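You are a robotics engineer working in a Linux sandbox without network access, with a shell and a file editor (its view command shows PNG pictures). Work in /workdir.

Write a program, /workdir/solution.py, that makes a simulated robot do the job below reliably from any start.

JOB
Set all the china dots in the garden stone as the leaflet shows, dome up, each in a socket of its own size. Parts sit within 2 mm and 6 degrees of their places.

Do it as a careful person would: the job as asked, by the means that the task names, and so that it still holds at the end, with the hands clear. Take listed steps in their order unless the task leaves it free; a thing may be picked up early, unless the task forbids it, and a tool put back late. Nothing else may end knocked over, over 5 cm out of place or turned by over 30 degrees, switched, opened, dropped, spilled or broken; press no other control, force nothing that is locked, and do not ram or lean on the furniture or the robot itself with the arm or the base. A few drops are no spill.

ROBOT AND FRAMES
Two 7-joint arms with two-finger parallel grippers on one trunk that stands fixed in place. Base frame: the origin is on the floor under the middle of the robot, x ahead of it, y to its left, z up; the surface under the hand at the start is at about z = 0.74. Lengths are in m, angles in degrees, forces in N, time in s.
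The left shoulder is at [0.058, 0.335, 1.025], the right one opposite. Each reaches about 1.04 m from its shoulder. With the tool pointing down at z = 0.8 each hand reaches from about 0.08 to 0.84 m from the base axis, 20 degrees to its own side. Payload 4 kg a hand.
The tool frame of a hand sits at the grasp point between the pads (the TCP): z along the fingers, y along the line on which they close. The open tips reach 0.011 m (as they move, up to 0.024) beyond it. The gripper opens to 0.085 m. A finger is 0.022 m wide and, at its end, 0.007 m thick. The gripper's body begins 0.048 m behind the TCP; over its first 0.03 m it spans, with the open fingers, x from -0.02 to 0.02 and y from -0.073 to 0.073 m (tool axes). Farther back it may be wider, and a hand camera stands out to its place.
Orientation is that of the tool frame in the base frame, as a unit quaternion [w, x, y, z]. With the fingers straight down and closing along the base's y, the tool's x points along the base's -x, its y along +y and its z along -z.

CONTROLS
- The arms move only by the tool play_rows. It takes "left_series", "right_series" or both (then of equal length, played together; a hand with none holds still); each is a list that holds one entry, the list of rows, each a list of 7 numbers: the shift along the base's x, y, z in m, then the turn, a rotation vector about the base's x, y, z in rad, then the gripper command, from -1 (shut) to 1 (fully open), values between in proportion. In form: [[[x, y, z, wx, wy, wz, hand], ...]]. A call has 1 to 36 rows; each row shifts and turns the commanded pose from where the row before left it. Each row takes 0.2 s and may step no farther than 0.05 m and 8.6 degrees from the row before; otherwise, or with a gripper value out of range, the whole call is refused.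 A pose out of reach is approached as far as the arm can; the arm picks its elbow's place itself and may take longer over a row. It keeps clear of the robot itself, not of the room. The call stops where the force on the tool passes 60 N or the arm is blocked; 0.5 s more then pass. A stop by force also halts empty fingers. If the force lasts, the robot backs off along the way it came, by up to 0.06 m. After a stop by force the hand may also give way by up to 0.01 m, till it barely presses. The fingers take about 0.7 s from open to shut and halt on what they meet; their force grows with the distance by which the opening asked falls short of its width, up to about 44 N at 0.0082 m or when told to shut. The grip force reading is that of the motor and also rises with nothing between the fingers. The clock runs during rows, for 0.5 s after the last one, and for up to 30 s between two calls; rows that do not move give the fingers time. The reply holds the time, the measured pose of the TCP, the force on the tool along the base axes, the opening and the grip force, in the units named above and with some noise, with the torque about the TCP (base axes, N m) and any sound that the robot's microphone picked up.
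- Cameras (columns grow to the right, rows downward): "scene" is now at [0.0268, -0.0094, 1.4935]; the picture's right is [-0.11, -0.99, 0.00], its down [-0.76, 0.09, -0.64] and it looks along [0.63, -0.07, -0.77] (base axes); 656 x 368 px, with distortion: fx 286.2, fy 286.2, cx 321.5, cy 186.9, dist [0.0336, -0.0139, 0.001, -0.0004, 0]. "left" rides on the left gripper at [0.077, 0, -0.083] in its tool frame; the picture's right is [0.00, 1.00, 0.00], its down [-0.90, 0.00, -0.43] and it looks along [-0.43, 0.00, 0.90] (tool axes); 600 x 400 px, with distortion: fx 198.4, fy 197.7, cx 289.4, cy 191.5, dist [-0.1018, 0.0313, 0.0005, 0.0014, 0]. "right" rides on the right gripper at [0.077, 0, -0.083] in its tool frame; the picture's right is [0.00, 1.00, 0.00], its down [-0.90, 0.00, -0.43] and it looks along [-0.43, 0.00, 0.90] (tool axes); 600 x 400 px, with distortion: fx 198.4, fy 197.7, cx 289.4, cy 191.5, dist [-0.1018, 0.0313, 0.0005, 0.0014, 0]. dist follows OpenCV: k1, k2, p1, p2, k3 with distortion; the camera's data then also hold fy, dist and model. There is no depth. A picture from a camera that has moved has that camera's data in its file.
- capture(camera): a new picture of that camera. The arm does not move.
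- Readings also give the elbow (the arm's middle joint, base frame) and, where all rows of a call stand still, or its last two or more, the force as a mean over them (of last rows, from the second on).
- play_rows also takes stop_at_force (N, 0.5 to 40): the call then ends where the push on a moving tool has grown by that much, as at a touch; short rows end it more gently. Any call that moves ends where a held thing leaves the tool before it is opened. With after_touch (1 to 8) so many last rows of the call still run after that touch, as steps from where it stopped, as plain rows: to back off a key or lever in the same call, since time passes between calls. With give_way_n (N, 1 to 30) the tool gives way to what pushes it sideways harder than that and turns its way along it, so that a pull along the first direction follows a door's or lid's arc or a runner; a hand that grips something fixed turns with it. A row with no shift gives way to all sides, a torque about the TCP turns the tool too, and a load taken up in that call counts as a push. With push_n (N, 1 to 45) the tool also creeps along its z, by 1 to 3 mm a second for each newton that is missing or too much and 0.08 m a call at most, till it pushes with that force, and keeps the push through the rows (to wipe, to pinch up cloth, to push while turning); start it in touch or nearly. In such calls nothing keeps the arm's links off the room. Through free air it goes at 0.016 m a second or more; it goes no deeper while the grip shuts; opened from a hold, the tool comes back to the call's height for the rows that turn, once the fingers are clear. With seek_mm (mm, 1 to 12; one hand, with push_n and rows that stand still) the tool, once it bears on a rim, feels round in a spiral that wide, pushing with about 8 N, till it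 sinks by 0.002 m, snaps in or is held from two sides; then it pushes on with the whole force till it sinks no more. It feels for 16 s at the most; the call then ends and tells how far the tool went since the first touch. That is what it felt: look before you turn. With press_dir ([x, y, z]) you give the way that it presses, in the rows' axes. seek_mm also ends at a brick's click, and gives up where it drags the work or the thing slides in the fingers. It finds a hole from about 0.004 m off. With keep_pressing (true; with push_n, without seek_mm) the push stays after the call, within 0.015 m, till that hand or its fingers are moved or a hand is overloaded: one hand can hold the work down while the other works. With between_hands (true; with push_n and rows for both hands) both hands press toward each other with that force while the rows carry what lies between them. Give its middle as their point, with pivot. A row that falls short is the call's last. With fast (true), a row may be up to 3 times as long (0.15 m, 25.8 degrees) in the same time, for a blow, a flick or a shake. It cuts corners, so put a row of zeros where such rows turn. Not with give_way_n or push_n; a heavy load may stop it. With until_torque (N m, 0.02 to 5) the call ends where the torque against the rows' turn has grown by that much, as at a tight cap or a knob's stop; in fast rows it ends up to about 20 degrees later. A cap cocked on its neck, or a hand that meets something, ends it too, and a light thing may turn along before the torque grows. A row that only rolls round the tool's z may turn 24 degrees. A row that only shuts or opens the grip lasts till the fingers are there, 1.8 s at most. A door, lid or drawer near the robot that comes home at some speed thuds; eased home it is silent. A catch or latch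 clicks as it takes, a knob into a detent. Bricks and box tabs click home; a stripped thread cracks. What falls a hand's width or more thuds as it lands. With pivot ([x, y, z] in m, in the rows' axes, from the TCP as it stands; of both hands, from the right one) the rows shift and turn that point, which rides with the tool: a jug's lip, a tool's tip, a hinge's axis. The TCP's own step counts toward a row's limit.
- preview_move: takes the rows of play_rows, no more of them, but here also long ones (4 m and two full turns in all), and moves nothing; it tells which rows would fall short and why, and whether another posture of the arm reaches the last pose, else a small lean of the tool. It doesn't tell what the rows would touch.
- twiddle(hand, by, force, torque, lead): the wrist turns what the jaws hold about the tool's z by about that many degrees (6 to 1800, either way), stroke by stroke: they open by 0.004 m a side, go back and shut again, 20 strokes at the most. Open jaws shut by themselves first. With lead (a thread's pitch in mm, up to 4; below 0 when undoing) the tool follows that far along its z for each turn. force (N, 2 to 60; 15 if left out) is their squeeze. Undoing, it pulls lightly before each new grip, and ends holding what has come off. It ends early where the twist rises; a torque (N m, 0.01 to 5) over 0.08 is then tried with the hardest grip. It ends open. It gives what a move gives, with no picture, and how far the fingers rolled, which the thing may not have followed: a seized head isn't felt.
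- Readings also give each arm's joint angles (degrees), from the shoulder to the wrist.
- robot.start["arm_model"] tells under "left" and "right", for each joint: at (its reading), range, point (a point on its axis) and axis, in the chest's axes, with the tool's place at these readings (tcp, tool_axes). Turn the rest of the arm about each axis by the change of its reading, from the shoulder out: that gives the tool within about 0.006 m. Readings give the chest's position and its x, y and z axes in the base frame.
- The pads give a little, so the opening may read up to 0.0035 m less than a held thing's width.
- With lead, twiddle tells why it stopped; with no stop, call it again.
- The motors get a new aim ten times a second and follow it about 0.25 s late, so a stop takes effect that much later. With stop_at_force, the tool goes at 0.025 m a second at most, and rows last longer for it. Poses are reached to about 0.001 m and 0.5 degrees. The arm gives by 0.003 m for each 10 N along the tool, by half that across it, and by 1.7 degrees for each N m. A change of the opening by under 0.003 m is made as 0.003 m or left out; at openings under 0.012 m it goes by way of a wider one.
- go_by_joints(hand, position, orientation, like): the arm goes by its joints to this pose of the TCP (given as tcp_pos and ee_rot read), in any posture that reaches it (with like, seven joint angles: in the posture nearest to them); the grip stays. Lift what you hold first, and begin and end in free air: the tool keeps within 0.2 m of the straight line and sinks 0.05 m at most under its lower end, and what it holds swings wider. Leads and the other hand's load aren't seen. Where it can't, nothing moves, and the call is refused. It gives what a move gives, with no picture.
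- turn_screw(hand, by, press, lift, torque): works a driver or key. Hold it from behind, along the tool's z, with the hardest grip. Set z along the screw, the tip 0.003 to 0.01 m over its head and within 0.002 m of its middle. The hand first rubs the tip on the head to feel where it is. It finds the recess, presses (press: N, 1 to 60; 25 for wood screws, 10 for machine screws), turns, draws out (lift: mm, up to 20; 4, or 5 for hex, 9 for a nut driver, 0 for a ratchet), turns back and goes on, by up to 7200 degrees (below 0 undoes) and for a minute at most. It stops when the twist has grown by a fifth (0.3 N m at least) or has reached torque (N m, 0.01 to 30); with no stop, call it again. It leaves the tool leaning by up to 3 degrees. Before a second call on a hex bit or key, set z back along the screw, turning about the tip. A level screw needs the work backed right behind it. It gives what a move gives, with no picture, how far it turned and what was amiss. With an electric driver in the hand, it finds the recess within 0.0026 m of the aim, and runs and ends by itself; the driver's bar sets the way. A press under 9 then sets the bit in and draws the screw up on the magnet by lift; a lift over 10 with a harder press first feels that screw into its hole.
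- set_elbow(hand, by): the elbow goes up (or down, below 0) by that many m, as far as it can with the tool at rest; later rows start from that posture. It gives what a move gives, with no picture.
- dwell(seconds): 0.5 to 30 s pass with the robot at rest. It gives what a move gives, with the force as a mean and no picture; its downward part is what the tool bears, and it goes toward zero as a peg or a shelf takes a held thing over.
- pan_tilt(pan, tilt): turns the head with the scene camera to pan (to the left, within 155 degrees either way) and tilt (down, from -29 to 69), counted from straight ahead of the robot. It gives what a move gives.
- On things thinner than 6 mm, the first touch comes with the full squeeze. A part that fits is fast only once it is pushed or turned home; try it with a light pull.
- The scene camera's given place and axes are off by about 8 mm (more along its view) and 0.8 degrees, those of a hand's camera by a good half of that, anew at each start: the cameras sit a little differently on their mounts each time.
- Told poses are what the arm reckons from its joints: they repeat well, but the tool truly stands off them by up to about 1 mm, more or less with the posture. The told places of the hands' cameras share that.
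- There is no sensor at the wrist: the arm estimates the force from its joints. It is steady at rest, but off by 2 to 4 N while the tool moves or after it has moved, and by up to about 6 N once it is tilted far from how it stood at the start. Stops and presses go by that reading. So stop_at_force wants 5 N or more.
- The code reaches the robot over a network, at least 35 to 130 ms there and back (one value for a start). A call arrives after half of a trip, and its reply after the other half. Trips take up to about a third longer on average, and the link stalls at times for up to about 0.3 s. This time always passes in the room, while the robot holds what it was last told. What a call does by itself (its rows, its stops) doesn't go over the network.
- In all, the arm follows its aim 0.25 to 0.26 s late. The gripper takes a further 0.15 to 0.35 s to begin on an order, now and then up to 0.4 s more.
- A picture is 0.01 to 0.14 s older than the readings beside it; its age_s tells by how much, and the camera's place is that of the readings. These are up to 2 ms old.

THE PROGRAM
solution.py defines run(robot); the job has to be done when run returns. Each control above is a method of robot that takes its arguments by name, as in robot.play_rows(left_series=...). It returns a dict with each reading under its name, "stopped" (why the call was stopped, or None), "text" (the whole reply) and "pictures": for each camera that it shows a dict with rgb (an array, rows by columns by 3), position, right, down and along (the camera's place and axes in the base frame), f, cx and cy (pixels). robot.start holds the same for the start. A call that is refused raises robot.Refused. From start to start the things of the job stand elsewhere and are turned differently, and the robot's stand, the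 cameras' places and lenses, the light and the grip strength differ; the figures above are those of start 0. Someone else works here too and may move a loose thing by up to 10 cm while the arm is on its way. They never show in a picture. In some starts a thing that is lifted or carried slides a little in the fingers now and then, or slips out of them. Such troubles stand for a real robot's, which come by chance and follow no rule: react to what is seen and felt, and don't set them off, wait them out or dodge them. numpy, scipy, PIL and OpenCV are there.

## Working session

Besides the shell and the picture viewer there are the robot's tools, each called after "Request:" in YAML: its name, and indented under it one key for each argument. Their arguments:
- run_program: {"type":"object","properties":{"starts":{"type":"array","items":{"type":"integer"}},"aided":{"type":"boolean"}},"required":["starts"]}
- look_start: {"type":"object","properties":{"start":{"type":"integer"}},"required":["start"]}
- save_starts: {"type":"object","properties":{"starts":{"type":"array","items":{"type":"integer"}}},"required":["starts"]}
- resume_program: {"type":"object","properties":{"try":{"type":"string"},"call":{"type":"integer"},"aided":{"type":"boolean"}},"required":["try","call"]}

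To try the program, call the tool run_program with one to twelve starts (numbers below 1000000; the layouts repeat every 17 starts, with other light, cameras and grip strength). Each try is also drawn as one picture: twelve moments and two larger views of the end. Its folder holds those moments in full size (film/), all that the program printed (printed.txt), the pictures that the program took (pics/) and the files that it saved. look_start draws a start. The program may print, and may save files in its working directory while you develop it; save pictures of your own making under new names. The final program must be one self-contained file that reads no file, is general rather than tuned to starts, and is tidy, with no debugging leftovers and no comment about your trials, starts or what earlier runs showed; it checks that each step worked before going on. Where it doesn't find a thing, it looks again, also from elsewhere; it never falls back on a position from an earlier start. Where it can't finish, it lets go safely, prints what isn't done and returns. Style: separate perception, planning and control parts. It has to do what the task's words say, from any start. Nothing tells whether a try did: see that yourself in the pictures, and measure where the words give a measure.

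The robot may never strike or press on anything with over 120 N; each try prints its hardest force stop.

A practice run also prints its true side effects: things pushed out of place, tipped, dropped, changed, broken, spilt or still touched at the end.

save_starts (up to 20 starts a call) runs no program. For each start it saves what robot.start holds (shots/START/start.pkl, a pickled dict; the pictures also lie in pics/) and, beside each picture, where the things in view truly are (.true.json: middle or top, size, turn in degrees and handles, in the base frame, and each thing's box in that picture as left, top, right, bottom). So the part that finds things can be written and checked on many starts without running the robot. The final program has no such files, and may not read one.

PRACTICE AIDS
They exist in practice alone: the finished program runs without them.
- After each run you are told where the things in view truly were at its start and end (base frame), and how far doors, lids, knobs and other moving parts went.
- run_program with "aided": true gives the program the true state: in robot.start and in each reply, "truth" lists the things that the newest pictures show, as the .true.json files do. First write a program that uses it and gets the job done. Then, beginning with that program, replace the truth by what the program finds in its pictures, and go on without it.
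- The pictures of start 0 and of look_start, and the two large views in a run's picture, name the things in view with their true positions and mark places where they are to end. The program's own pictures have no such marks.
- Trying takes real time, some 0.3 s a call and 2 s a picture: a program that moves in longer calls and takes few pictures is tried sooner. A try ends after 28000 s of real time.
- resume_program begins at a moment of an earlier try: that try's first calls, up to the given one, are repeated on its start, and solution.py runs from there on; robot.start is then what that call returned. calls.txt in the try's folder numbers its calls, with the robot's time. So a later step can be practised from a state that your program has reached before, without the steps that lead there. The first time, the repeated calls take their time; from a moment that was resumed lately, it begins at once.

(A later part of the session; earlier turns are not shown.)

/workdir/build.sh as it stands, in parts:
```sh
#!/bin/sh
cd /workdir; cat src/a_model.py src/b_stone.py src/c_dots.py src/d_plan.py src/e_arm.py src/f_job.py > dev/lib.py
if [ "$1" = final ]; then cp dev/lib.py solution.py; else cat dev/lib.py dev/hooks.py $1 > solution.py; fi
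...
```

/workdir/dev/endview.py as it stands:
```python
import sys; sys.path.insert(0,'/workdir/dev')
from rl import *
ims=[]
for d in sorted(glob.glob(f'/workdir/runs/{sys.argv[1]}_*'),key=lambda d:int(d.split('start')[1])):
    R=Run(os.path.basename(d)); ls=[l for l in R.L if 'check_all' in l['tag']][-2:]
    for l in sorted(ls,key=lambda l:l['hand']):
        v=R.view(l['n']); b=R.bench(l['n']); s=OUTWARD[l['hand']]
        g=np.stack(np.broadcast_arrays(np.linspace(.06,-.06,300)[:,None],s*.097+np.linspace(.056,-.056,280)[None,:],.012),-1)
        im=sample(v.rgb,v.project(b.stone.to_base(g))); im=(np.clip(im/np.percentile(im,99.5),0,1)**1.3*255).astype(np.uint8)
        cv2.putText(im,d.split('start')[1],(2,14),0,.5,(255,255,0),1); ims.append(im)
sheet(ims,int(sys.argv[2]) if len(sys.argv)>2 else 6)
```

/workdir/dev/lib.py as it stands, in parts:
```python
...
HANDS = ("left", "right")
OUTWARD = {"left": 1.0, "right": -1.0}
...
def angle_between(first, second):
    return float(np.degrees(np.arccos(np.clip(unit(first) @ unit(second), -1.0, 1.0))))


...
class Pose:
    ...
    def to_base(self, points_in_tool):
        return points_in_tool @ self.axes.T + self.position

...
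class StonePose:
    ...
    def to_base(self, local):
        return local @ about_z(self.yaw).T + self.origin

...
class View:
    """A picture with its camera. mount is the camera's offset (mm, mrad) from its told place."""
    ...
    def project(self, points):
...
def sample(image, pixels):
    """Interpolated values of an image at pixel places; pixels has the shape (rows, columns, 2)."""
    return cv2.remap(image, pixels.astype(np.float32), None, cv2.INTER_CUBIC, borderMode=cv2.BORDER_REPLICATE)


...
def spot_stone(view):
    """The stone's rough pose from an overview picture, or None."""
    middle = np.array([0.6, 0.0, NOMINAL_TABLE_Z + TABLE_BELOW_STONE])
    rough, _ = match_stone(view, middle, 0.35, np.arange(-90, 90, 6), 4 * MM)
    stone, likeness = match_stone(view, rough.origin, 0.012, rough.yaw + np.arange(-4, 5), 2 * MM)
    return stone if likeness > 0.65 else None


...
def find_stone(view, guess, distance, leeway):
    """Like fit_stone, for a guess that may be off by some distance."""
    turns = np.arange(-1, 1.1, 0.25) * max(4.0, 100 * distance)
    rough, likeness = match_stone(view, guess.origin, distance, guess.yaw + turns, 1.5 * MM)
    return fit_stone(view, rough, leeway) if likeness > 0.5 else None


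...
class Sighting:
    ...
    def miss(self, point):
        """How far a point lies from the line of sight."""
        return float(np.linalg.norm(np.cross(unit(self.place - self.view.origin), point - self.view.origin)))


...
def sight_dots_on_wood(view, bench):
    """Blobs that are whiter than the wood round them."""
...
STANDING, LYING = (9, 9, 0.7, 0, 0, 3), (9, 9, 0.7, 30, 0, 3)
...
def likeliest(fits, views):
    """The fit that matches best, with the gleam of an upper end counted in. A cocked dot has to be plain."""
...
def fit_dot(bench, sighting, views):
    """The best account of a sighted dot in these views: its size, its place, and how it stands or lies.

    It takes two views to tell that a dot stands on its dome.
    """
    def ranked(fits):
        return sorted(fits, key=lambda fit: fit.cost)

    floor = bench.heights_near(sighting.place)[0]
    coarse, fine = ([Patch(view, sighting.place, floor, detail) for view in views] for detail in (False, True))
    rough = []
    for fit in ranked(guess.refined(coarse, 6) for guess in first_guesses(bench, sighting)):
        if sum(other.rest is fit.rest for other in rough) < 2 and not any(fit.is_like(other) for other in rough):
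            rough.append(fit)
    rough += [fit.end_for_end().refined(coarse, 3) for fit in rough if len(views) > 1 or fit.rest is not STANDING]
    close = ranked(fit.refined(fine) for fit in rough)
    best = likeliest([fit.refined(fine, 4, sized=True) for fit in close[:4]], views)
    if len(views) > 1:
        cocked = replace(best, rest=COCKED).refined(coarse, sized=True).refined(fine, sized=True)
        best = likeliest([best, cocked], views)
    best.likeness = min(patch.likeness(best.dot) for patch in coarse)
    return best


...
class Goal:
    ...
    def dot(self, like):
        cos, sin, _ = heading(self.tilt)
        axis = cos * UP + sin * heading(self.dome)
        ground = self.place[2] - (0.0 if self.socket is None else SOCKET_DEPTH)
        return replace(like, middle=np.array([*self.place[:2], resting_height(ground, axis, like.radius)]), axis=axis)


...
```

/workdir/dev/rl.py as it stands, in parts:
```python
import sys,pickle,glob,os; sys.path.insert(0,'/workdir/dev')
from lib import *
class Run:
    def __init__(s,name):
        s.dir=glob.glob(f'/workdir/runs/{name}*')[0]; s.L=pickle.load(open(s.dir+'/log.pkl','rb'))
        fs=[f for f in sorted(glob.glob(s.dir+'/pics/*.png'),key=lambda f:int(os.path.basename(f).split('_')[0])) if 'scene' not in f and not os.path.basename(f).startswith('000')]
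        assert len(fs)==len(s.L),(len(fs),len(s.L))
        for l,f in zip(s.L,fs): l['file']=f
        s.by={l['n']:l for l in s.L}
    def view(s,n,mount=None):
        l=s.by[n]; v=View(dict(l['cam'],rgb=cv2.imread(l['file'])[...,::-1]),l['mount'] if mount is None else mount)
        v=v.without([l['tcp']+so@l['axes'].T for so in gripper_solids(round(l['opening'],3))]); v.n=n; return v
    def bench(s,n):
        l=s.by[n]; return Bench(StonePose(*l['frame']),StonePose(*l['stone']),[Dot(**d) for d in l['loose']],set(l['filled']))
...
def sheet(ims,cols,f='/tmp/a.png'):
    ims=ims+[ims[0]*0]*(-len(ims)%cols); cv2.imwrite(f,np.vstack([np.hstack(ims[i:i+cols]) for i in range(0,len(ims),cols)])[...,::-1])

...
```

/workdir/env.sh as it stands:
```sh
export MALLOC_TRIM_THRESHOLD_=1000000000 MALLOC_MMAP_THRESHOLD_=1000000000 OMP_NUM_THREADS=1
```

Request:
run_program:
  starts: [102,103,106,107,108,110,111,113,114,116]

```text
start 102: the program ran to its end; ended at 867 s after 499 calls; force stops 0; side effects: none; picture: runs/017_start102/film.png
truly, at the start (base frame, m): largest china dot middle [0.825, 0.231, 0.76], turned 19.0 degrees; largest china dot middle [0.64, -0.514, 0.751], turned 5.0 degrees; large china dot middle [0.632, 0.305, 0.76], turned -92.0 degrees; large china dot middle [0.816, -0.097, 0.76], turned 9.0 degrees; large china dot middle [0.724, -0.52, 0.75], turned -7.0 degrees; large china dot middle [0.615, -0.384, 0.76], turned -91.0 degrees; medium china dot middle [0.754, -0.299, 0.76], turned -101.0 degrees; medium china dot middle [0.584, -0.501, 0.751], turned 76.0 degrees; medium china dot middle [0.729, 0.124, 0.76], turned -90.0 degrees; medium china dot middle [0.704, 0.332, 0.749], turned -176.0 degrees;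 small china dot middle [0.738, -0.461, 0.76], turned -113.0 degrees; small china dot middle [0.671, -0.306, 0.76], turned -90.0 degrees; small china dot middle [0.576, 0.18, 0.76], turned -104.0 degrees; small china dot middle [0.487, -0.023, 0.751], turned 161.0 degrees; smallest china dot middle [0.579, -0.285, 0.759], turned 30.0 degrees; smallest china dot middle [0.769, 0.194, 0.759], turned -136.0 degrees
truly, at the end (base frame, m): largest china dot middle [0.674, 0.038, 0.78], turned 15.0 degrees; largest china dot middle [0.673, -0.219, 0.78], turned 113.0 degrees; large china dot middle [0.647, 0.027, 0.78], turned -107.0 degrees; large china dot middle [0.699, 0.027, 0.78], turned 6.0 degrees; large china dot middle [0.699, -0.208, 0.78], turned 83.0 degrees; large china dot middle [0.647, -0.209, 0.78], turned -79.0 degrees; medium china dot middle [0.712, -0.187, 0.78], turned -171.0 degrees; medium china dot middle [0.635, -0.187, 0.78], turned 93.0 degrees; medium china dot middle [0.712, 0.005, 0.78], turned -90.0 degrees; medium china dot middle [0.635, 0.005, 0.78], turned -101.0 degrees; small china dot middle [0.636, -0.164, 0.78], turned -146.0 degrees; small china dot middle [0.71, -0.165, 0.78], turned -139.0 degrees; small china dot middle [0.636, -0.017, 0.78], turned -34.0 degrees; small china dot middle [0.711, -0.017, 0.78], turned -78.0 degrees; smallest china dot middle [0.646, -0.147, 0.779], turned -68.0 degrees; smallest china dot middle [0.701, -0.035, 0.779], turned -175.0 degrees
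Setback: a dot is no longer where it was.
All dots are set.

start 103: the program ran to its end; ended at 731 s after 442 calls; force stops 0; side effects: none; picture: runs/017_start103/film.png
truly, at the start (base frame, m): largest china dot middle [0.61, 0.274, 0.76], turned 8.0 degrees; largest china dot middle [0.743, -0.254, 0.76], turned 25.0 degrees; large china dot middle [0.52, 0.301, 0.76], turned -45.0 degrees; large china dot middle [0.777, 0.209, 0.76], turned -125.0 degrees; large china dot middle [0.657, -0.274, 0.76], turned 59.0 degrees; large china dot middle [0.438, 0.047, 0.751], turned 157.0 degrees; medium china dot middle [0.776, -0.133, 0.76], turned -71.0 degrees; medium china dot middle [0.432, -0.143, 0.751], turned -40.0 degrees; medium china dot middle [0.767, 0.085, 0.76], turned -91.0 degrees; medium china dot middle [0.608, 0.429, 0.749], turned 6.0 degrees; small china dot middle [0.694, -0.234, 0.76], turned 146.0 degrees; small china dot middle [0.573, 0.422, 0.747], turned -180.0 degrees; small china dot middle [0.502, 0.264, 0.76], turned 105.0 degrees; smallest china dot middle [0.541, -0.384, 0.759], turned -177.0 degrees; smallest china dot middle [0.666, 0.381, 0.759], turned 142.0 degrees; smallest china dot middle [0.723, -0.377, 0.759], turned -150.0 degrees
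truly, at the end (base frame, m): largest china dot middle [0.623, 0.139, 0.78], turned -1.0 degrees; largest china dot middle [0.624, -0.12, 0.78], turned 39.0 degrees; large china dot middle [0.598, 0.127, 0.78], turned -47.0 degrees; large china dot middle [0.649, 0.127, 0.78], turned -150.0 degrees; large china dot middle [0.65, -0.109, 0.78], turned 94.0 degrees; large china dot middle [0.597, -0.109, 0.78], turned 124.0 degrees; medium china dot middle [0.662, -0.087, 0.78], turned -179.0 degrees; medium china dot middle [0.585, -0.086, 0.78], turned -107.0 degrees; medium china dot middle [0.661, 0.105, 0.78], turned 34.0 degrees; medium china dot middle [0.584, 0.105, 0.78], turned 17.0 degrees; small china dot middle [0.586, -0.064, 0.78], turned 89.0 degrees; small china dot middle [0.661, -0.064, 0.78], turned 38.0 degrees; small china dot middle [0.661, 0.083, 0.78], turned -105.0 degrees; small china dot middle [0.587, 0.083, 0.78], turned 174.0 degrees; smallest china dot middle [0.651, -0.047, 0.779], turned 160.0 degrees; smallest china dot middle [0.651, 0.065, 0.779], turned 164.0 degrees
All dots are set.

start 106: the program ran to its end; ended at 770 s after 439 calls; force stops 0; side effects: none; picture: runs/017_start106/film.png
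truly, at the start (base frame, m): largest china dot middle [0.709, 0.238, 0.76], turned -47.0 degrees; largest china dot middle [0.692, -0.348, 0.76], turned 144.0 degrees; large china dot middle [0.476, 0.395, 0.75], turned -87.0 degrees; large china dot middle [0.621, 0.224, 0.76], turned -90.0 degrees; large china dot middle [0.672, -0.224, 0.76], turned 174.0 degrees; large china dot middle [0.471, 0.057, 0.751], turned -99.0 degrees; medium china dot middle [0.714, -0.2, 0.76], turned -18.0 degrees; medium china dot middle [0.546, -0.222, 0.76], turned -147.0 degrees; medium china dot middle [0.767, 0.192, 0.76], turned 173.0 degrees; medium china dot middle [0.734, 0.335, 0.76], turned -41.0 degrees; small china dot middle [0.76, -0.309, 0.76], turned 163.0 degrees; small china dot middle [0.616, -0.185, 0.76], turned 14.0 degrees; small china dot middle [0.387, 0.19, 0.751], turned 175.0 degrees; small china dot middle [0.403, 0.258, 0.751], turned 142.0 degrees; smallest china dot middle [0.595, -0.274, 0.759], turned 44.0 degrees; smallest china dot middle [0.637, 0.358, 0.759], turned 159.0 degrees
truly, at the end (base frame, m): largest china dot middle [0.624, 0.138, 0.78], turned -58.0 degrees; largest china dot middle [0.623, -0.12, 0.78], turned 166.0 degrees; large china dot middle [0.598, 0.127, 0.78], turned 9.0 degrees; large china dot middle [0.649, 0.127, 0.78], turned -109.0 degrees; large china dot middle [0.648, -0.109, 0.78], turned -155.0 degrees; large china dot middle [0.596, -0.109, 0.78], turned -124.0 degrees; medium china dot middle [0.661, -0.087, 0.78], turned -112.0 degrees; medium china dot middle [0.584, -0.087, 0.78], turned 166.0 degrees; medium china dot middle [0.661, 0.105, 0.78], turned -107.0 degrees; medium china dot middle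 [0.585, 0.105, 0.78], turned -19.0 degrees; small china dot middle [0.586, -0.064, 0.78], turned 113.0 degrees; small china dot middle [0.66, -0.065, 0.78], turned 8.0 degrees; small china dot middle [0.66, 0.083, 0.78], turned -95.0 degrees; small china dot middle [0.586, 0.083, 0.78], turned -131.0 degrees; smallest china dot middle [0.649, -0.047, 0.779], turned 4.0 degrees; smallest china dot middle [0.65, 0.065, 0.779], turned -178.0 degrees
All dots are set.

start 107: the program ran to its end; ended at 818 s after 480 calls; force stops 0; side effects: none; picture: runs/017_start107/film.png
truly, at the start (base frame, m): largest china dot middle [0.689, 0.432, 0.76], turned -93.0 degrees; largest china dot middle [0.755, -0.252, 0.76], turned -85.0 degrees; large china dot middle [0.557, 0.368, 0.76], turned 71.0 degrees; large china dot middle [0.76, 0.195, 0.76], turned 107.0 degrees; large china dot middle [0.66, -0.28, 0.76], turned -127.0 degrees; large china dot middle [0.527, -0.209, 0.76], turned -137.0 degrees; medium china dot middle [0.778, 0.008, 0.76], turned 151.0 degrees; medium china dot middle [0.569, -0.355, 0.749], turned 1.0 degrees; medium china dot middle [0.679, 0.274, 0.76], turned -90.0 degrees; medium china dot middle [0.738, 0.282, 0.76], turned -47.0 degrees; small china dot middle [0.612, -0.294, 0.76], turned -24.0 degrees; small china dot middle [0.77, -0.045, 0.76], turned 22.0 degrees; small china dot middle [0.48, 0.354, 0.747], turned -99.0 degrees; small china dot middle [0.573, 0.424, 0.76], turned 72.0 degrees; smallest china dot middle [0.459, -0.22, 0.75], turned -116.0 degrees; smallest china dot middle [0.738, 0.316, 0.759], turned -71.0 degrees
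truly, at the end (base frame, m): largest china dot middle [0.623, 0.188, 0.78], turned -121.0 degrees; largest china dot middle [0.624, -0.07, 0.78], turned -67.0 degrees; large china dot middle [0.597, 0.177, 0.78], turned 55.0 degrees; large china dot middle [0.649, 0.177, 0.78], turned 78.0 degrees; large china dot middle [0.597, -0.059, 0.78], turned -116.0 degrees; large china dot middle [0.65, -0.059, 0.78], turned -111.0 degrees; medium china dot middle [0.661, -0.037, 0.78], turned -166.0 degrees; medium china dot middle [0.584, -0.037, 0.78], turned -146.0 degrees; medium china dot middle [0.661, 0.155, 0.78], turned 4.0 degrees; medium china dot middle [0.584, 0.155, 0.78], turned -31.0 degrees; small china dot middle [0.586, -0.015, 0.78], turned -77.0 degrees; small china dot middle [0.66, -0.015, 0.78], turned -68.0 degrees; small china dot middle [0.66, 0.133, 0.78], turned 130.0 degrees; small china dot middle [0.586, 0.132, 0.78], turned 116.0 degrees; smallest china dot middle [0.596, 0.003, 0.779], turned 127.0 degrees; smallest china dot middle [0.596, 0.115, 0.779], turned 13.0 degrees
All dots are set.

start 108: the program ran to its end; ended at 767 s after 447 calls; force stops 0; side effects: none; picture: runs/017_start108/film.png
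truly, at the start (base frame, m): largest china dot middle [0.688, 0.292, 0.76], turned -164.0 degrees; largest china dot middle [0.595, -0.277, 0.76], turned 57.0 degrees; large china dot middle [0.497, 0.374, 0.76], turned -126.0 degrees; large china dot middle [0.571, 0.274, 0.76], turned -90.0 degrees; large china dot middle [0.678, -0.273, 0.76], turned 152.0 degrees; large china dot middle [0.389, -0.192, 0.751], turned -157.0 degrees; medium china dot middle [0.649, -0.134, 0.76], turned -99.0 degrees; medium china dot middle [0.417, -0.25, 0.751], turned 34.0 degrees; medium china dot middle [0.707, 0.212, 0.76], turned 138.0 degrees; medium china dot middle [0.659, 0.426, 0.76], turned -90.0 degrees; small china dot middle [0.717, -0.201, 0.76], turned -161.0 degrees; small china dot middle [0.71, -0.129, 0.76], turned -33.0 degrees; small china dot middle [0.355, 0.07, 0.751], turned -82.0 degrees; small china dot middle [0.434, 0.397, 0.747], turned -91.0 degrees; smallest china dot middle [0.524, -0.351, 0.75], turned -3.0 degrees; smallest china dot middle [0.684, 0.329, 0.759], turned 146.0 degrees
truly, at the end (base frame, m): largest china dot middle [0.573, 0.188, 0.78], turned -176.0 degrees; largest china dot middle [0.573, -0.07, 0.78], turned 78.0 degrees; large china dot middle [0.547, 0.177, 0.78], turned -138.0 degrees; large china dot middle [0.599, 0.177, 0.78], turned -119.0 degrees; large china dot middle [0.547, -0.058, 0.78], turned 166.0 degrees; large china dot middle [0.599, -0.059, 0.78], turned -163.0 degrees; medium china dot middle [0.612, -0.037, 0.78], turned 162.0 degrees; medium china dot middle [0.534, -0.037, 0.78], turned -24.0 degrees; medium china dot middle [0.611, 0.155, 0.78], turned -128.0 degrees; medium china dot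 middle [0.534, 0.155, 0.78], turned -69.0 degrees; small china dot middle [0.536, -0.014, 0.78], turned 141.0 degrees; small china dot middle [0.61, -0.015, 0.78], turned -94.0 degrees; small china dot middle [0.61, 0.133, 0.78], turned 20.0 degrees; small china dot middle [0.536, 0.133, 0.78], turned 83.0 degrees; smallest china dot middle [0.6, 0.003, 0.779], turned -4.0 degrees; smallest china dot middle [0.546, 0.115, 0.779], turned -128.0 degrees
Setback: a dot isn't seen well.
Setback: a dot is no longer where it was.
All dots are set.

start 110: the program ran to its end; ended at 691 s after 424 calls; force stops 0; side effects: none; picture: runs/017_start110/film.png
truly, at the start (base frame, m): largest china dot middle [0.684, 0.306, 0.76], turned -66.0 degrees; largest china dot middle [0.646, -0.319, 0.76], turned 26.0 degrees; large china dot middle [0.466, 0.353, 0.76], turned 33.0 degrees; large china dot middle [0.703, 0.085, 0.76], turned -84.0 degrees; large china dot middle [0.66, -0.415, 0.76], turned 28.0 degrees; large china dot middle [0.296, -0.247, 0.751], turned 26.0 degrees; medium china dot middle [0.725, -0.051, 0.76], turned 174.0 degrees; medium china dot middle [0.47, -0.407, 0.76], turned -171.0 degrees; medium china dot middle [0.691, 0.152, 0.76], turned 62.0 degrees; medium china dot middle [0.563, 0.161, 0.76], turned 125.0 degrees; small china dot middle [0.581, -0.312, 0.76], turned 69.0 degrees; small china dot middle [0.688, -0.233, 0.76], turned 157.0 degrees; small china dot middle [0.39, 0.233, 0.751], turned -157.0 degrees; small china dot middle [0.43, 0.183, 0.747], turned 91.0 degrees; smallest china dot middle [0.543, -0.451, 0.75], turned 10.0 degrees; smallest china dot middle [0.663, 0.21, 0.759], turned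 148.0 degrees
truly, at the end (base frame, m): largest china dot middle [0.573, 0.088, 0.78], turned -92.0 degrees; largest china dot middle [0.573, -0.17, 0.78], turned 43.0 degrees; large china dot middle [0.547, 0.077, 0.78], turned 27.0 degrees; large china dot middle [0.599, 0.077, 0.78], turned -109.0 degrees; large china dot middle [0.548, -0.158, 0.78], turned 50.0 degrees; large china dot middle [0.599, -0.158, 0.78], turned 23.0 degrees; medium china dot middle [0.612, -0.137, 0.78], turned 65.0 degrees; medium china dot middle [0.535, -0.137, 0.78], turned 161.0 degrees; medium china dot middle [0.612, 0.055, 0.78], turned 161.0 degrees; medium china dot middle [0.535, 0.055, 0.78], turned 174.0 degrees; small china dot middle [0.536, -0.115, 0.78], turned 11.0 degrees; small china dot middle [0.61, -0.114, 0.78], turned 110.0 degrees; small china dot middle [0.536, 0.033, 0.78], turned -62.0 degrees; small china dot middle [0.611, 0.033, 0.78], turned -64.0 degrees; smallest china dot middle [0.6, -0.097, 0.779], turned 14.0 degrees; smallest china dot middle [0.546, 0.016, 0.779], turned -115.0 degrees
All dots are set.

start 111: the program ran to its end; ended at 751 s after 462 calls; force stops 0; side effects: none; picture: runs/017_start111/film.png
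truly, at the start (base frame, m): largest china dot middle [0.617, 0.385, 0.76], turned -13.0 degrees; largest china dot middle [0.654, -0.264, 0.76], turned 48.0 degrees; large china dot middle [0.504, 0.299, 0.76], turned 110.0 degrees; large china dot middle [0.622, 0.209, 0.76], turned -90.0 degrees; large china dot middle [0.657, -0.375, 0.76], turned -122.0 degrees; large china dot middle [0.476, -0.202, 0.75], turned 89.0 degrees; medium china dot middle [0.729, -0.184, 0.76], turned 154.0 degrees; medium china dot middle [0.55, -0.413, 0.748], turned 175.0 degrees; medium china dot middle [0.763, 0.17, 0.76], turned 113.0 degrees; medium china dot middle [0.634, 0.247, 0.76], turned 31.0 degrees; small china dot middle [0.746, -0.31, 0.76], turned -116.0 degrees; small china dot middle [0.674, -0.188, 0.76], turned 44.0 degrees; small china dot middle [0.446, 0.35, 0.751], turned -174.0 degrees; small china dot middle [0.455, 0.284, 0.751], turned -155.0 degrees; smallest china dot middle [0.528, -0.272, 0.759], turned 160.0 degrees; smallest china dot middle [0.712, 0.342, 0.759], turned 36.0 degrees
truly, at the end (base frame, m): largest china dot middle [0.623, 0.139, 0.78], turned -33.0 degrees; largest china dot middle [0.623, -0.12, 0.78], turned 58.0 degrees; large china dot middle [0.598, 0.127, 0.78], turned 109.0 degrees; large china dot middle [0.649, 0.127, 0.78], turned -127.0 degrees; large china dot middle [0.598, -0.108, 0.78], turned -100.0 degrees; large china dot middle [0.649, -0.108, 0.78], turned 130.0 degrees; medium china dot middle [0.585, -0.086, 0.78], turned 136.0 degrees; medium china dot middle [0.662, -0.087, 0.78], turned -94.0 degrees; medium china dot middle [0.662, 0.106, 0.78], turned -160.0 degrees; medium china dot middle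 [0.585, 0.106, 0.78], turned 67.0 degrees; small china dot middle [0.586, -0.065, 0.78], turned -166.0 degrees; small china dot middle [0.66, -0.064, 0.78], turned -15.0 degrees; small china dot middle [0.586, 0.083, 0.78], turned -107.0 degrees; small china dot middle [0.661, 0.083, 0.78], turned -91.0 degrees; smallest china dot middle [0.596, -0.047, 0.779], turned 61.0 degrees; smallest china dot middle [0.65, 0.066, 0.779], turned 56.0 degrees
Setback: a dot is no longer where it was.
All dots are set.

start 113: the program ran to its end; ended at 759 s after 461 calls; force stops 0; side effects: none; picture: runs/017_start113/film.png
truly, at the start (base frame, m): largest china dot middle [0.633, 0.38, 0.751], turned 174.0 degrees; largest china dot middle [0.718, -0.353, 0.76], turned -124.0 degrees; large china dot middle [0.375, 0.158, 0.751], turned 41.0 degrees; large china dot middle [0.711, 0.141, 0.76], turned -161.0 degrees; large china dot middle [0.672, -0.335, 0.76], turned 98.0 degrees; large china dot middle [0.421, -0.292, 0.751], turned -116.0 degrees; medium china dot middle [0.722, -0.19, 0.76], turned 9.0 degrees; medium china dot middle [0.49, -0.461, 0.748], turned -8.0 degrees; medium china dot middle [0.717, 0.033, 0.76], turned -64.0 degrees; medium china dot middle [0.59, 0.368, 0.751], turned -100.0 degrees; small china dot middle [0.647, -0.44, 0.76], turned -176.0 degrees; small china dot middle [0.571, -0.256, 0.76], turned -90.0 degrees; small china dot middle [0.461, 0.336, 0.76], turned -94.0 degrees; small china dot middle [0.456, 0.176, 0.76], turned 140.0 degrees; smallest china dot middle [0.342, -0.315, 0.75], turned -35.0 degrees; smallest china dot middle [0.722, 0.216, 0.759], turned -146.0 degrees
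truly, at the end (base frame, m): largest china dot middle [0.573, 0.088, 0.78], turned -129.0 degrees; largest china dot middle [0.574, -0.17, 0.78], turned -100.0 degrees; large china dot middle [0.548, 0.077, 0.78], turned 78.0 degrees; large china dot middle [0.599, 0.077, 0.78], turned 170.0 degrees; large china dot middle [0.547, -0.158, 0.78], turned 113.0 degrees; large china dot middle [0.599, -0.159, 0.78], turned -100.0 degrees; medium china dot middle [0.535, -0.136, 0.78], turned -25.0 degrees; medium china dot middle [0.612, -0.137, 0.78], turned -53.0 degrees; medium china dot middle [0.612, 0.055, 0.78], turned -95.0 degrees; medium china dot middle [0.535, 0.055, 0.78], turned -117.0 degrees; small china dot middle [0.536, -0.114, 0.78], turned 144.0 degrees; small china dot middle [0.61, -0.114, 0.78], turned -147.0 degrees; small china dot middle [0.536, 0.032, 0.78], turned -26.0 degrees; small china dot middle [0.61, 0.033, 0.78], turned -142.0 degrees; smallest china dot middle [0.601, -0.097, 0.779], turned -66.0 degrees; smallest china dot middle [0.546, 0.016, 0.779], turned -53.0 degrees
All dots are set.

start 114: the program ran to its end; ended at 729 s after 425 calls; force stops 0; side effects: none; picture: runs/017_start114/film.png
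truly, at the start (base frame, m): largest china dot middle [0.68, 0.279, 0.752], turned 180.0 degrees; largest china dot middle [0.759, -0.368, 0.76], turned -114.0 degrees; large china dot middle [0.562, 0.101, 0.76], turned -134.0 degrees; large china dot middle [0.621, 0.074, 0.76], turned -90.0 degrees; large china dot middle [0.611, -0.35, 0.76], turned -60.0 degrees; large china dot middle [0.588, -0.508, 0.76], turned 114.0 degrees; medium china dot middle [0.679, -0.356, 0.76], turned -90.0 degrees; medium china dot middle [0.545, -0.34, 0.76], turned 94.0 degrees; medium china dot middle [0.748, 0.075, 0.76], turned -58.0 degrees; medium china dot middle [0.764, 0.155, 0.76], turned 46.0 degrees; small china dot middle [0.663, -0.537, 0.76], turned 2.0 degrees; small china dot middle [0.763, -0.171, 0.76], turned -141.0 degrees; small china dot middle [0.56, 0.232, 0.76], turned -27.0 degrees; small china dot middle [0.518, 0.146, 0.76], turned -179.0 degrees; smallest china dot middle [0.524, -0.433, 0.759], turned 146.0 degrees; smallest china dot middle [0.608, 0.142, 0.759], turned 36.0 degrees
truly, at the end (base frame, m): largest china dot middle [0.623, -0.011, 0.78], turned 178.0 degrees; largest china dot middle [0.624, -0.269, 0.78], turned -99.0 degrees; large china dot middle [0.597, -0.023, 0.78], turned -128.0 degrees; large china dot middle [0.649, -0.022, 0.78], turned -107.0 degrees; large china dot middle [0.65, -0.258, 0.78], turned -31.0 degrees; large china dot middle [0.597, -0.259, 0.78], turned 141.0 degrees; medium china dot middle [0.585, -0.236, 0.78], turned -118.0 degrees; medium china dot middle [0.662, -0.236, 0.78], turned 5.0 degrees; medium china dot middle [0.661, -0.044, 0.78], turned -75.0 degrees; medium china dot middle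 [0.584, -0.045, 0.78], turned 90.0 degrees; small china dot middle [0.661, -0.214, 0.78], turned -18.0 degrees; small china dot middle [0.66, -0.066, 0.78], turned 150.0 degrees; small china dot middle [0.586, -0.067, 0.78], turned 50.0 degrees; small china dot middle [0.586, -0.214, 0.78], turned 87.0 degrees; smallest china dot middle [0.65, -0.197, 0.779], turned 127.0 degrees; smallest china dot middle [0.65, -0.084, 0.779], turned 100.0 degrees
All dots are set.

start 116: the program ran to its end; ended at 841 s after 484 calls; force stops 0; side effects: none; picture: runs/017_start116/film.png
truly, at the start (base frame, m): largest china dot middle [0.694, 0.165, 0.76], turned 149.0 degrees; largest china dot middle [0.705, -0.464, 0.76], turned -109.0 degrees; large china dot middle [0.519, 0.243, 0.76], turned 71.0 degrees; large china dot middle [0.724, 0.002, 0.76], turned 151.0 degrees; large china dot middle [0.559, -0.462, 0.76], turned 118.0 degrees; large china dot middle [0.503, -0.451, 0.76], turned -112.0 degrees; medium china dot middle [0.725, -0.179, 0.76], turned 1.0 degrees; medium china dot middle [0.483, -0.513, 0.749], turned 180.0 degrees; medium china dot middle [0.652, 0.107, 0.76], turned 88.0 degrees; medium china dot middle [0.695, 0.252, 0.76], turned -37.0 degrees; small china dot middle [0.728, -0.327, 0.76], turned -59.0 degrees; small china dot middle [0.718, -0.272, 0.76], turned 140.0 degrees; small china dot middle [0.462, 0.1, 0.76], turned -130.0 degrees; small china dot middle [0.424, 0.19, 0.747], turned -92.0 degrees; smallest china dot middle [0.403, -0.031, 0.75], turned -75.0 degrees; smallest china dot middle [0.653, 0.193, 0.759], turned 115.0 degrees
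truly, at the end (base frame, m): largest china dot middle [0.571, 0.039, 0.78], turned 134.0 degrees; largest china dot middle [0.573, -0.219, 0.78], turned -82.0 degrees; large china dot middle [0.545, 0.027, 0.78], turned 71.0 degrees; large china dot middle [0.597, 0.028, 0.78], turned 149.0 degrees; large china dot middle [0.547, -0.209, 0.78], turned 142.0 degrees; large china dot middle [0.599, -0.208, 0.78], turned -79.0 degrees; medium china dot middle [0.612, -0.186, 0.78], turned -92.0 degrees; medium china dot middle [0.535, -0.187, 0.78], turned 151.0 degrees; medium china dot middle [0.609, 0.006, 0.78], turned -168.0 degrees; medium china dot middle [0.533, 0.005, 0.78], turned -9.0 degrees; small china dot middle [0.536, -0.164, 0.78], turned -115.0 degrees; small china dot middle [0.61, -0.164, 0.78], turned 96.0 degrees; small china dot middle [0.608, -0.016, 0.78], turned -47.0 degrees; small china dot middle [0.535, -0.018, 0.78], turned 24.0 degrees; smallest china dot middle [0.546, -0.147, 0.779], turned 150.0 degrees; smallest china dot middle [0.545, -0.034, 0.779], turned -143.0 degrees
All dots are set.
```

```bash
cd /workdir && . ./env.sh && python3 dev/endview.py 017 6; for f in runs/017*/trace.txt; do echo "$f seeks $(grep -c 'seek:' $f) notseated $(grep -c 'NOT SEATED' $f) dome $(grep -c 'ON_ITS_DOME' $f) cocked $(grep -c COCKED $f) search $(grep -c SEARCH $f) fail $(grep -c 'FAILED\|STOPPED\|SOUND' $f) $(grep 'least wall' $f | cut -d' ' -f5-6)"; done; grep -h SOUND runs/017*/trace.txt | head -5 | cut -c1-200
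```

```text
runs/017_start102/trace.txt seeks 3 notseated 1 dome 0 cocked 0 search 0 fail 0 (np.float64(0.187), 70)
runs/017_start103/trace.txt seeks 4 notseated 0 dome 0 cocked 0 search 0 fail 0 (np.float64(0.181), 357)
runs/017_start106/trace.txt seeks 3 notseated 0 dome 0 cocked 0 search 0 fail 0 (np.float64(0.198), 39)
runs/017_start107/trace.txt seeks 7 notseated 1 dome 0 cocked 0 search 0 fail 0 (np.float64(0.163), 164)
runs/017_start108/trace.txt seeks 3 notseated 0 dome 0 cocked 0 search 0 fail 0 (np.float64(0.169), 362)
runs/017_start110/trace.txt seeks 3 notseated 0 dome 0 cocked 0 search 0 fail 0 (np.float64(0.213), 278)
runs/017_start111/trace.txt seeks 0 notseated 1 dome 0 cocked 0 search 0 fail 0 (np.float64(0.174), 183)
runs/017_start113/trace.txt seeks 0 notseated 2 dome 0 cocked 1 search 0 fail 0 (np.float64(0.196), 198)
runs/017_start114/trace.txt seeks 4 notseated 0 dome 0 cocked 0 search 0 fail 0 (np.float64(0.287), 302)
runs/017_start116/trace.txt seeks 3 notseated 0 dome 0 cocked 0 search 1 fail 0 (np.float64(0.214), 189)
```

View /tmp/a.png

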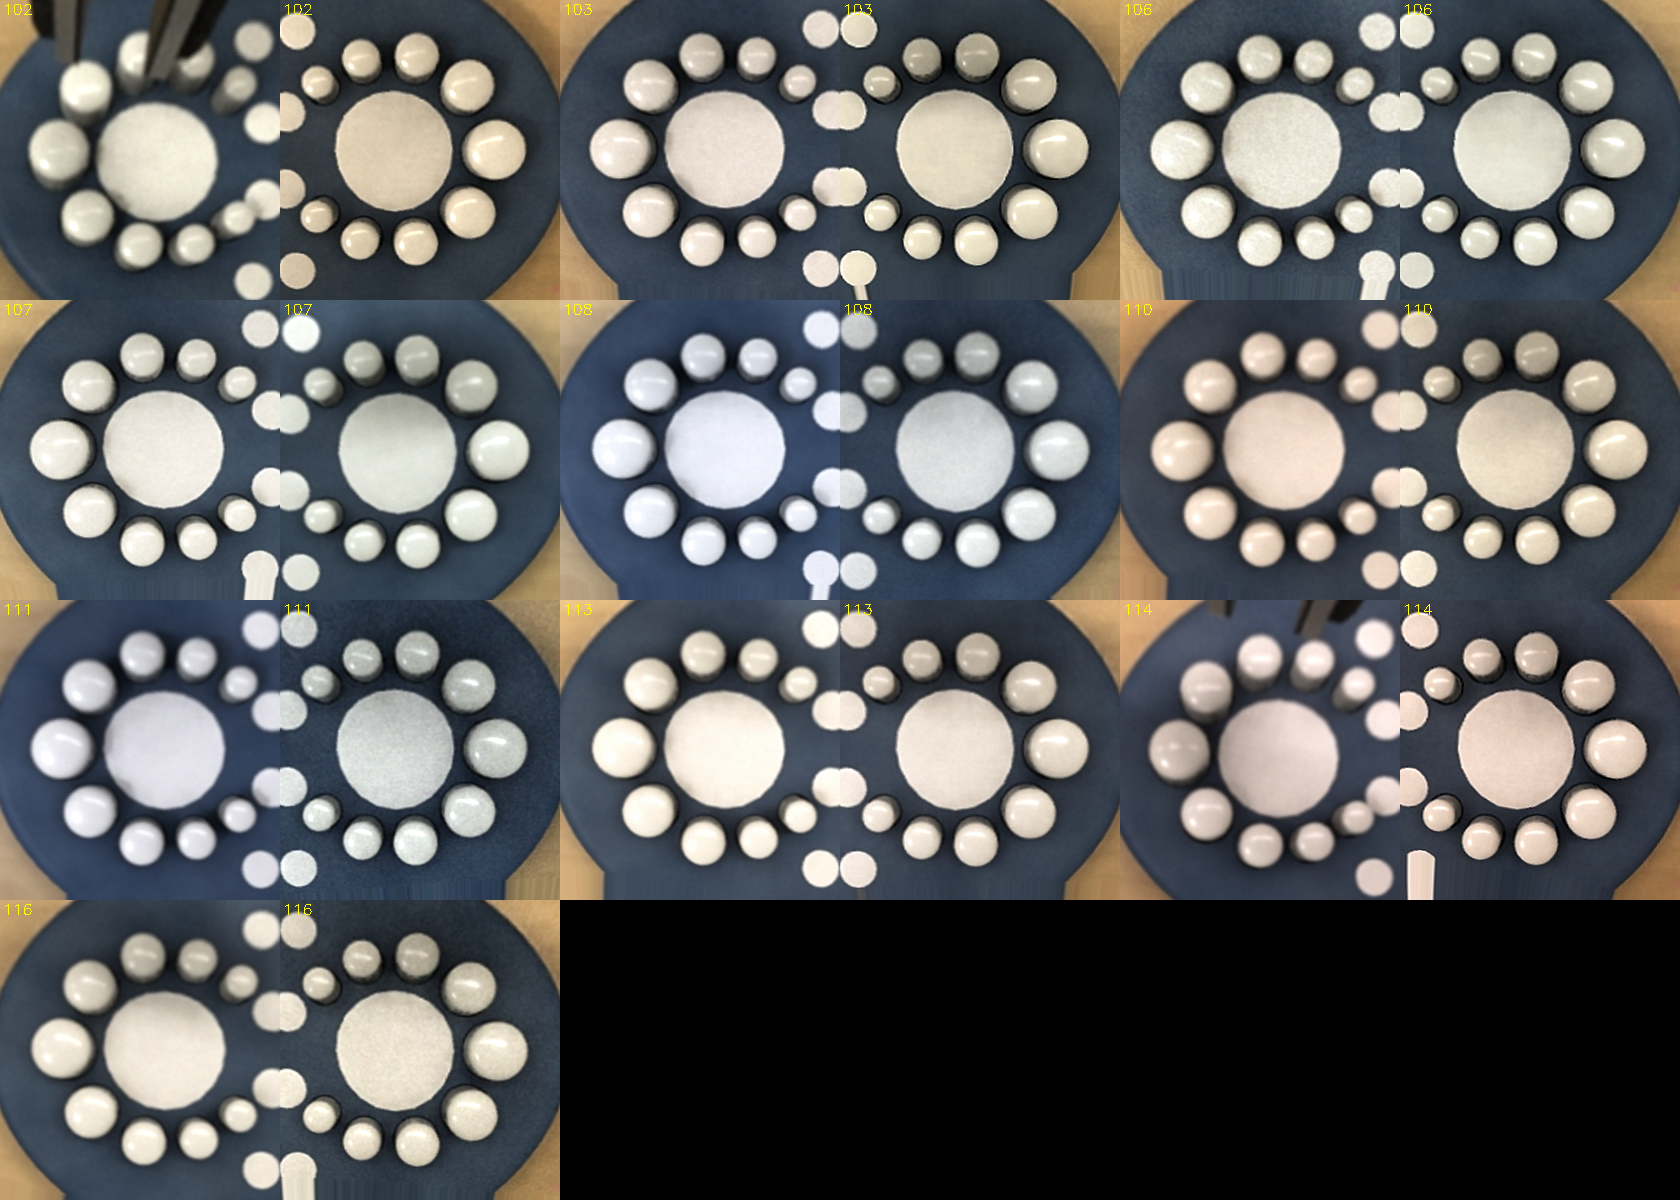

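```bash
cd /workdir && grep -v "^      s" runs/017_start116/trace.txt | grep -B3 -A10 "SEARCH" | cut -c1-150; grep "survey\|cal " runs/017_start116/trace.txt | cut -c1-120; echo; grep -B3 -A4 COCKED runs/017_start113/trace.txt | cut -c1-150; echo; grep -B3 -A3 "seen well" runs/017_start108/trace.txt | cut -c1-150; echo; grep -h -B1 -A1 "seek:" runs/017_start107/trace.txt runs/017_start103/trace.txt| grep felt | cut -c1-110; grep -h "seek:" runs/017*/trace.txt | cut -d: -f3 | sort | uniq -c
```

```text
[250]   foot 0.3
[252]   felt True foot-socket (ahead,side,up) [-0.3, 0.0, -8.1] F [-1.3, -0.9, 2.2] open 17.5
[255]   stone ([-0.2, 0.1, -0.1], np.float64(-0.02), 413)
[255] SEARCH 2
[263] survey 9 surplus [0, 0, 0, 0, 0] 
[273] survey 9 surplus [0, 0, 0, 0, 0] 
[273] search done True
[273] == advance s2 [724.5, -178.5, 757.8] tilt 0 az 0 clock 477.4
[276]   plan right pick [725.0, -178.0, 783.0] yaw -22 lean 0 put [611.0, -186.0, 803.0] yaw -115 lean 0 socket 16 cost 3.3
[278]   measured s2 [725.4, -178.7, 757.9] tilt 0 az 0 0.15 surplus [0, 0, 0, 0, 0]
[280]   fit s2 [725.3, -178.7, 757.5] tilt 0 az 0 0.84 8.8 STANDING
[281]   plan right pick [725.0, -179.0, 782.0] yaw -22 lean 0 put [611.0, -186.0, 803.0] yaw -115 lean 0 socket 16 cost 3.3
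[283]   felt False  F [-0.2, -0.1, 3.3] open 26.8
[284]   grip 17.5 36.8 J [7.5, 67.6, -17.5, 42.1, 17.1, 72.1, 138.4] elbow [446.0, -285.0, 1187.0]
[14] cal 6 [  2.5   0.4 -10.7   4.4  -6.1   3.5] [573.0, -90.5, 776.6] -0.03 0.16
[22] survey 10 surplus [-1, -2, -2, -2, -1]
[36] cal 6 [ 5.8  3.2 -0.5  0.3 -2.  -6.9] [572.8, -90.7, 776.8] 0.15 0.17
[44] survey 17 surplus [0, 0, -1, 0, 0] 
[263] survey 9 surplus [0, 0, 0, 0, 0] 
[273] survey 9 surplus [0, 0, 0, 0, 0] 

[63] == advance s0 [632.7, 379.4, 750.5] tilt 90 az 92 clock 116.1
[66]   plan left pick [632.0, 398.0, 764.0] yaw 92 lean -55 put [534.0, 265.0, 776.0] yaw 93 lean 35 socket None cost 5.5
[68]   measured s0 [632.6, 378.2, 750.5] tilt 90 az 92 0.15 surplus [0, 0, 0, 0, 0]
[70]   fit s0 [632.5, 377.9, 754.0] tilt 93 az 91 0.84 12.0 COCKED
[71]   plan left pick [632.0, 397.0, 764.0] yaw 91 lean -55 put [532.0, 267.0, 775.0] yaw 88 lean 38 socket None cost 4.8
[73]   felt False  F [-2.3, 1.2, 0.5] open 33.7
[74]   grip 23.5 23.7 J [-39.3, 77.2, -26.0, 53.9, -22.9, 78.9, 125.4] elbow [373.0, 594.0, 1121.0]
[78]   felt True foot [532.8, 278.6, 748.8] F [1.1, -0.9, -0.4] open 23.5

[66]   plan left pick [688.0, 292.0, 783.0] yaw 46 lean 0 put [573.0, 188.0, 803.0] yaw 14 lean 0 socket 9 cost 2.9
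[68]   measured s0 [688.6, 292.8, 758.2] tilt 0 az 0 0.16 surplus [0, 0, 0, 0, 0]
[70]   fit s0 [688.6, 292.8, 758.1] tilt 0 az 0 -1.29 12.0 STANDING
[70]   SETBACK a dot isn't seen well
[70] == advance s0 [688.6, 292.8, 758.2] tilt 0 az 0 clock 121.5
[71]   plan left pick [689.0, 293.0, 783.0] yaw 106 lean 0 put [573.0, 188.0, 802.0] yaw 14 lean 0 socket 9 cost 3.4
[73]   SETBACK a dot is no longer where it was

[270]   felt True foot-socket (ahead,side,up) [0.0, 0.0, -2.4] F [0.5, -1.6, 0.6] open 17.7
[271]   felt None foot-socket (ahead,side,up) [0.2, -0.4, -7.8] F [2.8, 0.4, 0.5] open 17.7
[290]   felt True foot-socket (ahead,side,up) [0.0, -0.1, -2.4] F [0.5, -1.4, 0.5] open 15.2
[291]   felt None foot-socket (ahead,side,up) [0.2, -0.6, -8.2] F [-0.2, -1.4, -1.0] open 15.2
[310]   felt True foot-socket (ahead,side,up) [0.1, 0.1, -3.4] F [0.7, -0.8, -0.3] open 14.9
[311]   felt None foot-socket (ahead,side,up) [0.3, -0.5, -9.0] F [1.9, -1.6, -1.7] open 14.9
[383]   felt True foot-socket (ahead,side,up) [0.3, -0.7, -2.6] F [-0.9, -1.3, -2.0] open 14.9
[384]   felt None foot-socket (ahead,side,up) [0.5, 0.1, -8.1] F [-1.4, -1.4, -1.8] open 15.2
[403]   felt True foot-socket (ahead,side,up) [-0.1, -0.6, -2.4] F [-0.9, -0.5, -2.6] open 12.7
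[404]   felt None foot-socket (ahead,side,up) [-0.1, -0.2, -7.9] F [-1.2, -1.2, -1.3] open 12.7
[444]   felt True foot-socket (ahead,side,up) [0.6, -0.3, -2.4] F [-0.1, -0.2, -1.7] open 12.7
[445]   felt None foot-socket (ahead,side,up) [0.8, -0.4, -7.7] F [0.4, -0.5, -0.8] open 12.7
[464]   felt True foot-socket (ahead,side,up) [0.2, -0.3, -2.7] F [1.5, 0.9, -1.4] open 12.7
[465]   felt None foot-socket (ahead,side,up) [0.1, -0.2, -8.9] F [1.5, -0.3, 1.2] open 12.7
[119]   felt True foot-socket (ahead,side,up) [0.0, -0.4, -2.4] F [0.6, 1.7, 0.2] open 20.0
[120]   felt None foot-socket (ahead,side,up) [-0.4, -0.5, -8.7] F [0.7, 0.6, 2.0] open 20.0
[236]   felt True foot-socket (ahead,side,up) [0.1, -0.5, -1.6] F [1.4, -0.5, 1.2] open 17.6
[237]   felt None foot-socket (ahead,side,up) [-0.2, 0.8, -8.5] F [1.6, 1.1, 0.3] open 17.6
[256]   felt True foot-socket (ahead,side,up) [-0.3, -0.1, -0.9] F [-0.3, 0.4, 1.5] open 17.6
[257]   felt None foot-socket (ahead,side,up) [0.2, 0.6, -7.8] F [0.5, 0.6, 2.2] open 17.6
[411]   felt True foot-socket (ahead,side,up) [0.3, -0.2, -2.6] F [1.2, -0.2, 0.9] open 12.8
[412]   felt None foot-socket (ahead,side,up) [0.3, 0.1, -8.7] F [0.7, 0.2, 1.8] open 12.8
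     30  it sank and bears again, or is held from two sides; the commanded pose is now the measured one
```

```bash
cd /workdir && . ./env.sh && python3 - <<'E'
p='src/c_dots.py'; s=open(p).read()
a='''        best = likeliest([best, cocked], views)
'''
assert s.count(a)==1
s=s.replace(a,'''        if best.rest is not LYING or angle_between(cocked.dot.axis, best.dot.axis) > 8.0:
            best = likeliest([best, cocked], views)
''')
open(p,'w').write(s)
E
./build.sh final && cat > /tmp/v.py <<'E'
import sys; sys.path.insert(0,'/workdir/dev')
from rl import *
R=Run('017_start113'); b=R.bench(68); vs=[R.view(68),R.view(70)]
s=min(sight_dots_on_wood(vs[0],b),key=lambda s:s.miss(np.array([.6326,.378,.7505])))
f=fit_dot(b,s,vs); print(f.dot,f.likeness,f.rest)
E
python3 /tmp/v.py; ls runs/017_start102/pics | tail -4; cat runs/017_start102/pics/$(ls runs/017_start102/pics | grep json | tail -1)
cat > dev/endview2.py <<'E'
"End views for runs of the clean build: the two last pictures that see each half of the stone best."
import sys,json; sys.path.insert(0,'/workdir/dev')
from rl import *
def load(f):
    j=json.load(open(f[:-4]+'.json')); return View(dict(j,rgb=cv2.imread(f)[...,::-1]))
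ims=[]
for d in sorted(glob.glob(f'/workdir/runs/{sys.argv[1]}_*'),key=lambda d:int(d.split('start')[1])):
    fs=sorted(glob.glob(d+'/pics/*.png'),key=lambda f:int(os.path.basename(f).split('_')[0]))
    rough=spot_stone(load([f for f in fs if 'scene' in f][-1]))
    for hand in HANDS:
        v=load([f for f in fs if f.endswith(hand+'.png')][-1]); s=OUTWARD[hand]
        st=find_stone(v,rough,.05,8.)[0]
        g=np.stack(np.broadcast_arrays(np.linspace(.06,-.06,330)[:,None],s*.097+np.linspace(.056,-.056,308)[None,:],.012),-1)
        im=sample(v.rgb,v.project(st.to_base(g))); im=(np.clip(im/np.percentile(im,99.7),0,1)**1.8*255).astype(np.uint8)
        cv2.putText(im,d.split('start')[1],(2,14),0,.5,(255,255,0),1); ims.append(im)
sheet(ims,int(sys.argv[2]) if len(sys.argv)>2 else 6)
E
python3 dev/endview2.py 016 4 && echo ok; cmp solution.py dev/lib.py && tail -25 solution.py; cp -r src src_v5
```

```text
Dot(middle=array([0.63258718, 0.37799689, 0.75065453]), axis=array([-0.02167335,  0.99976511,  0.        ]), size=0, doubt=inf, failed=[], turns=0) 0.7958475565373884 (9, 9, 0.7, 30, 0, 3)
543_left.json
543_left.png
547_right.json
547_right.png
{"position": [0.6736, -0.1814, 0.938], "right": [0.1012, 0.9949, 0.0013], "down": [0.8984, -0.0919, 0.4293], "along": [0.4273, -0.0422, -0.9031], "f": 198.4, "cx": 289.4, "cy": 191.5, "fy": 197.7, "dist": [-0.1018, 0.0313, 0.0005, 0.0014, 0], "model": "radial", "age_s": 0.099}ok
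            for size in range(len(RADII)):
                self.set_size(size)
            if not self.attempt(self.check_all_sockets):
                self.recover()
                self.attempt(self.check_all_sockets)
            if not self.bench.free_sockets():
                break
            for dot in self.bench.loose:
                dot.turns = 0

    def run(self):
        self.attempt(self.work)
        if self.arm and self.arm.held:
            self.put_aside()
        self.park()
        self.report()

    def report(self):
        empty = SOCKETS[self.bench.free_sockets()] if self.bench else SOCKETS
        names = ", ".join(SIZE_NAMES[int(size)] for size in sorted(empty[:, 2]))
        print(f"Not done: no dot is set in {len(empty)} sockets ({names})." if names else "All dots are set.")


def run(robot):
    Job(robot).run()
```

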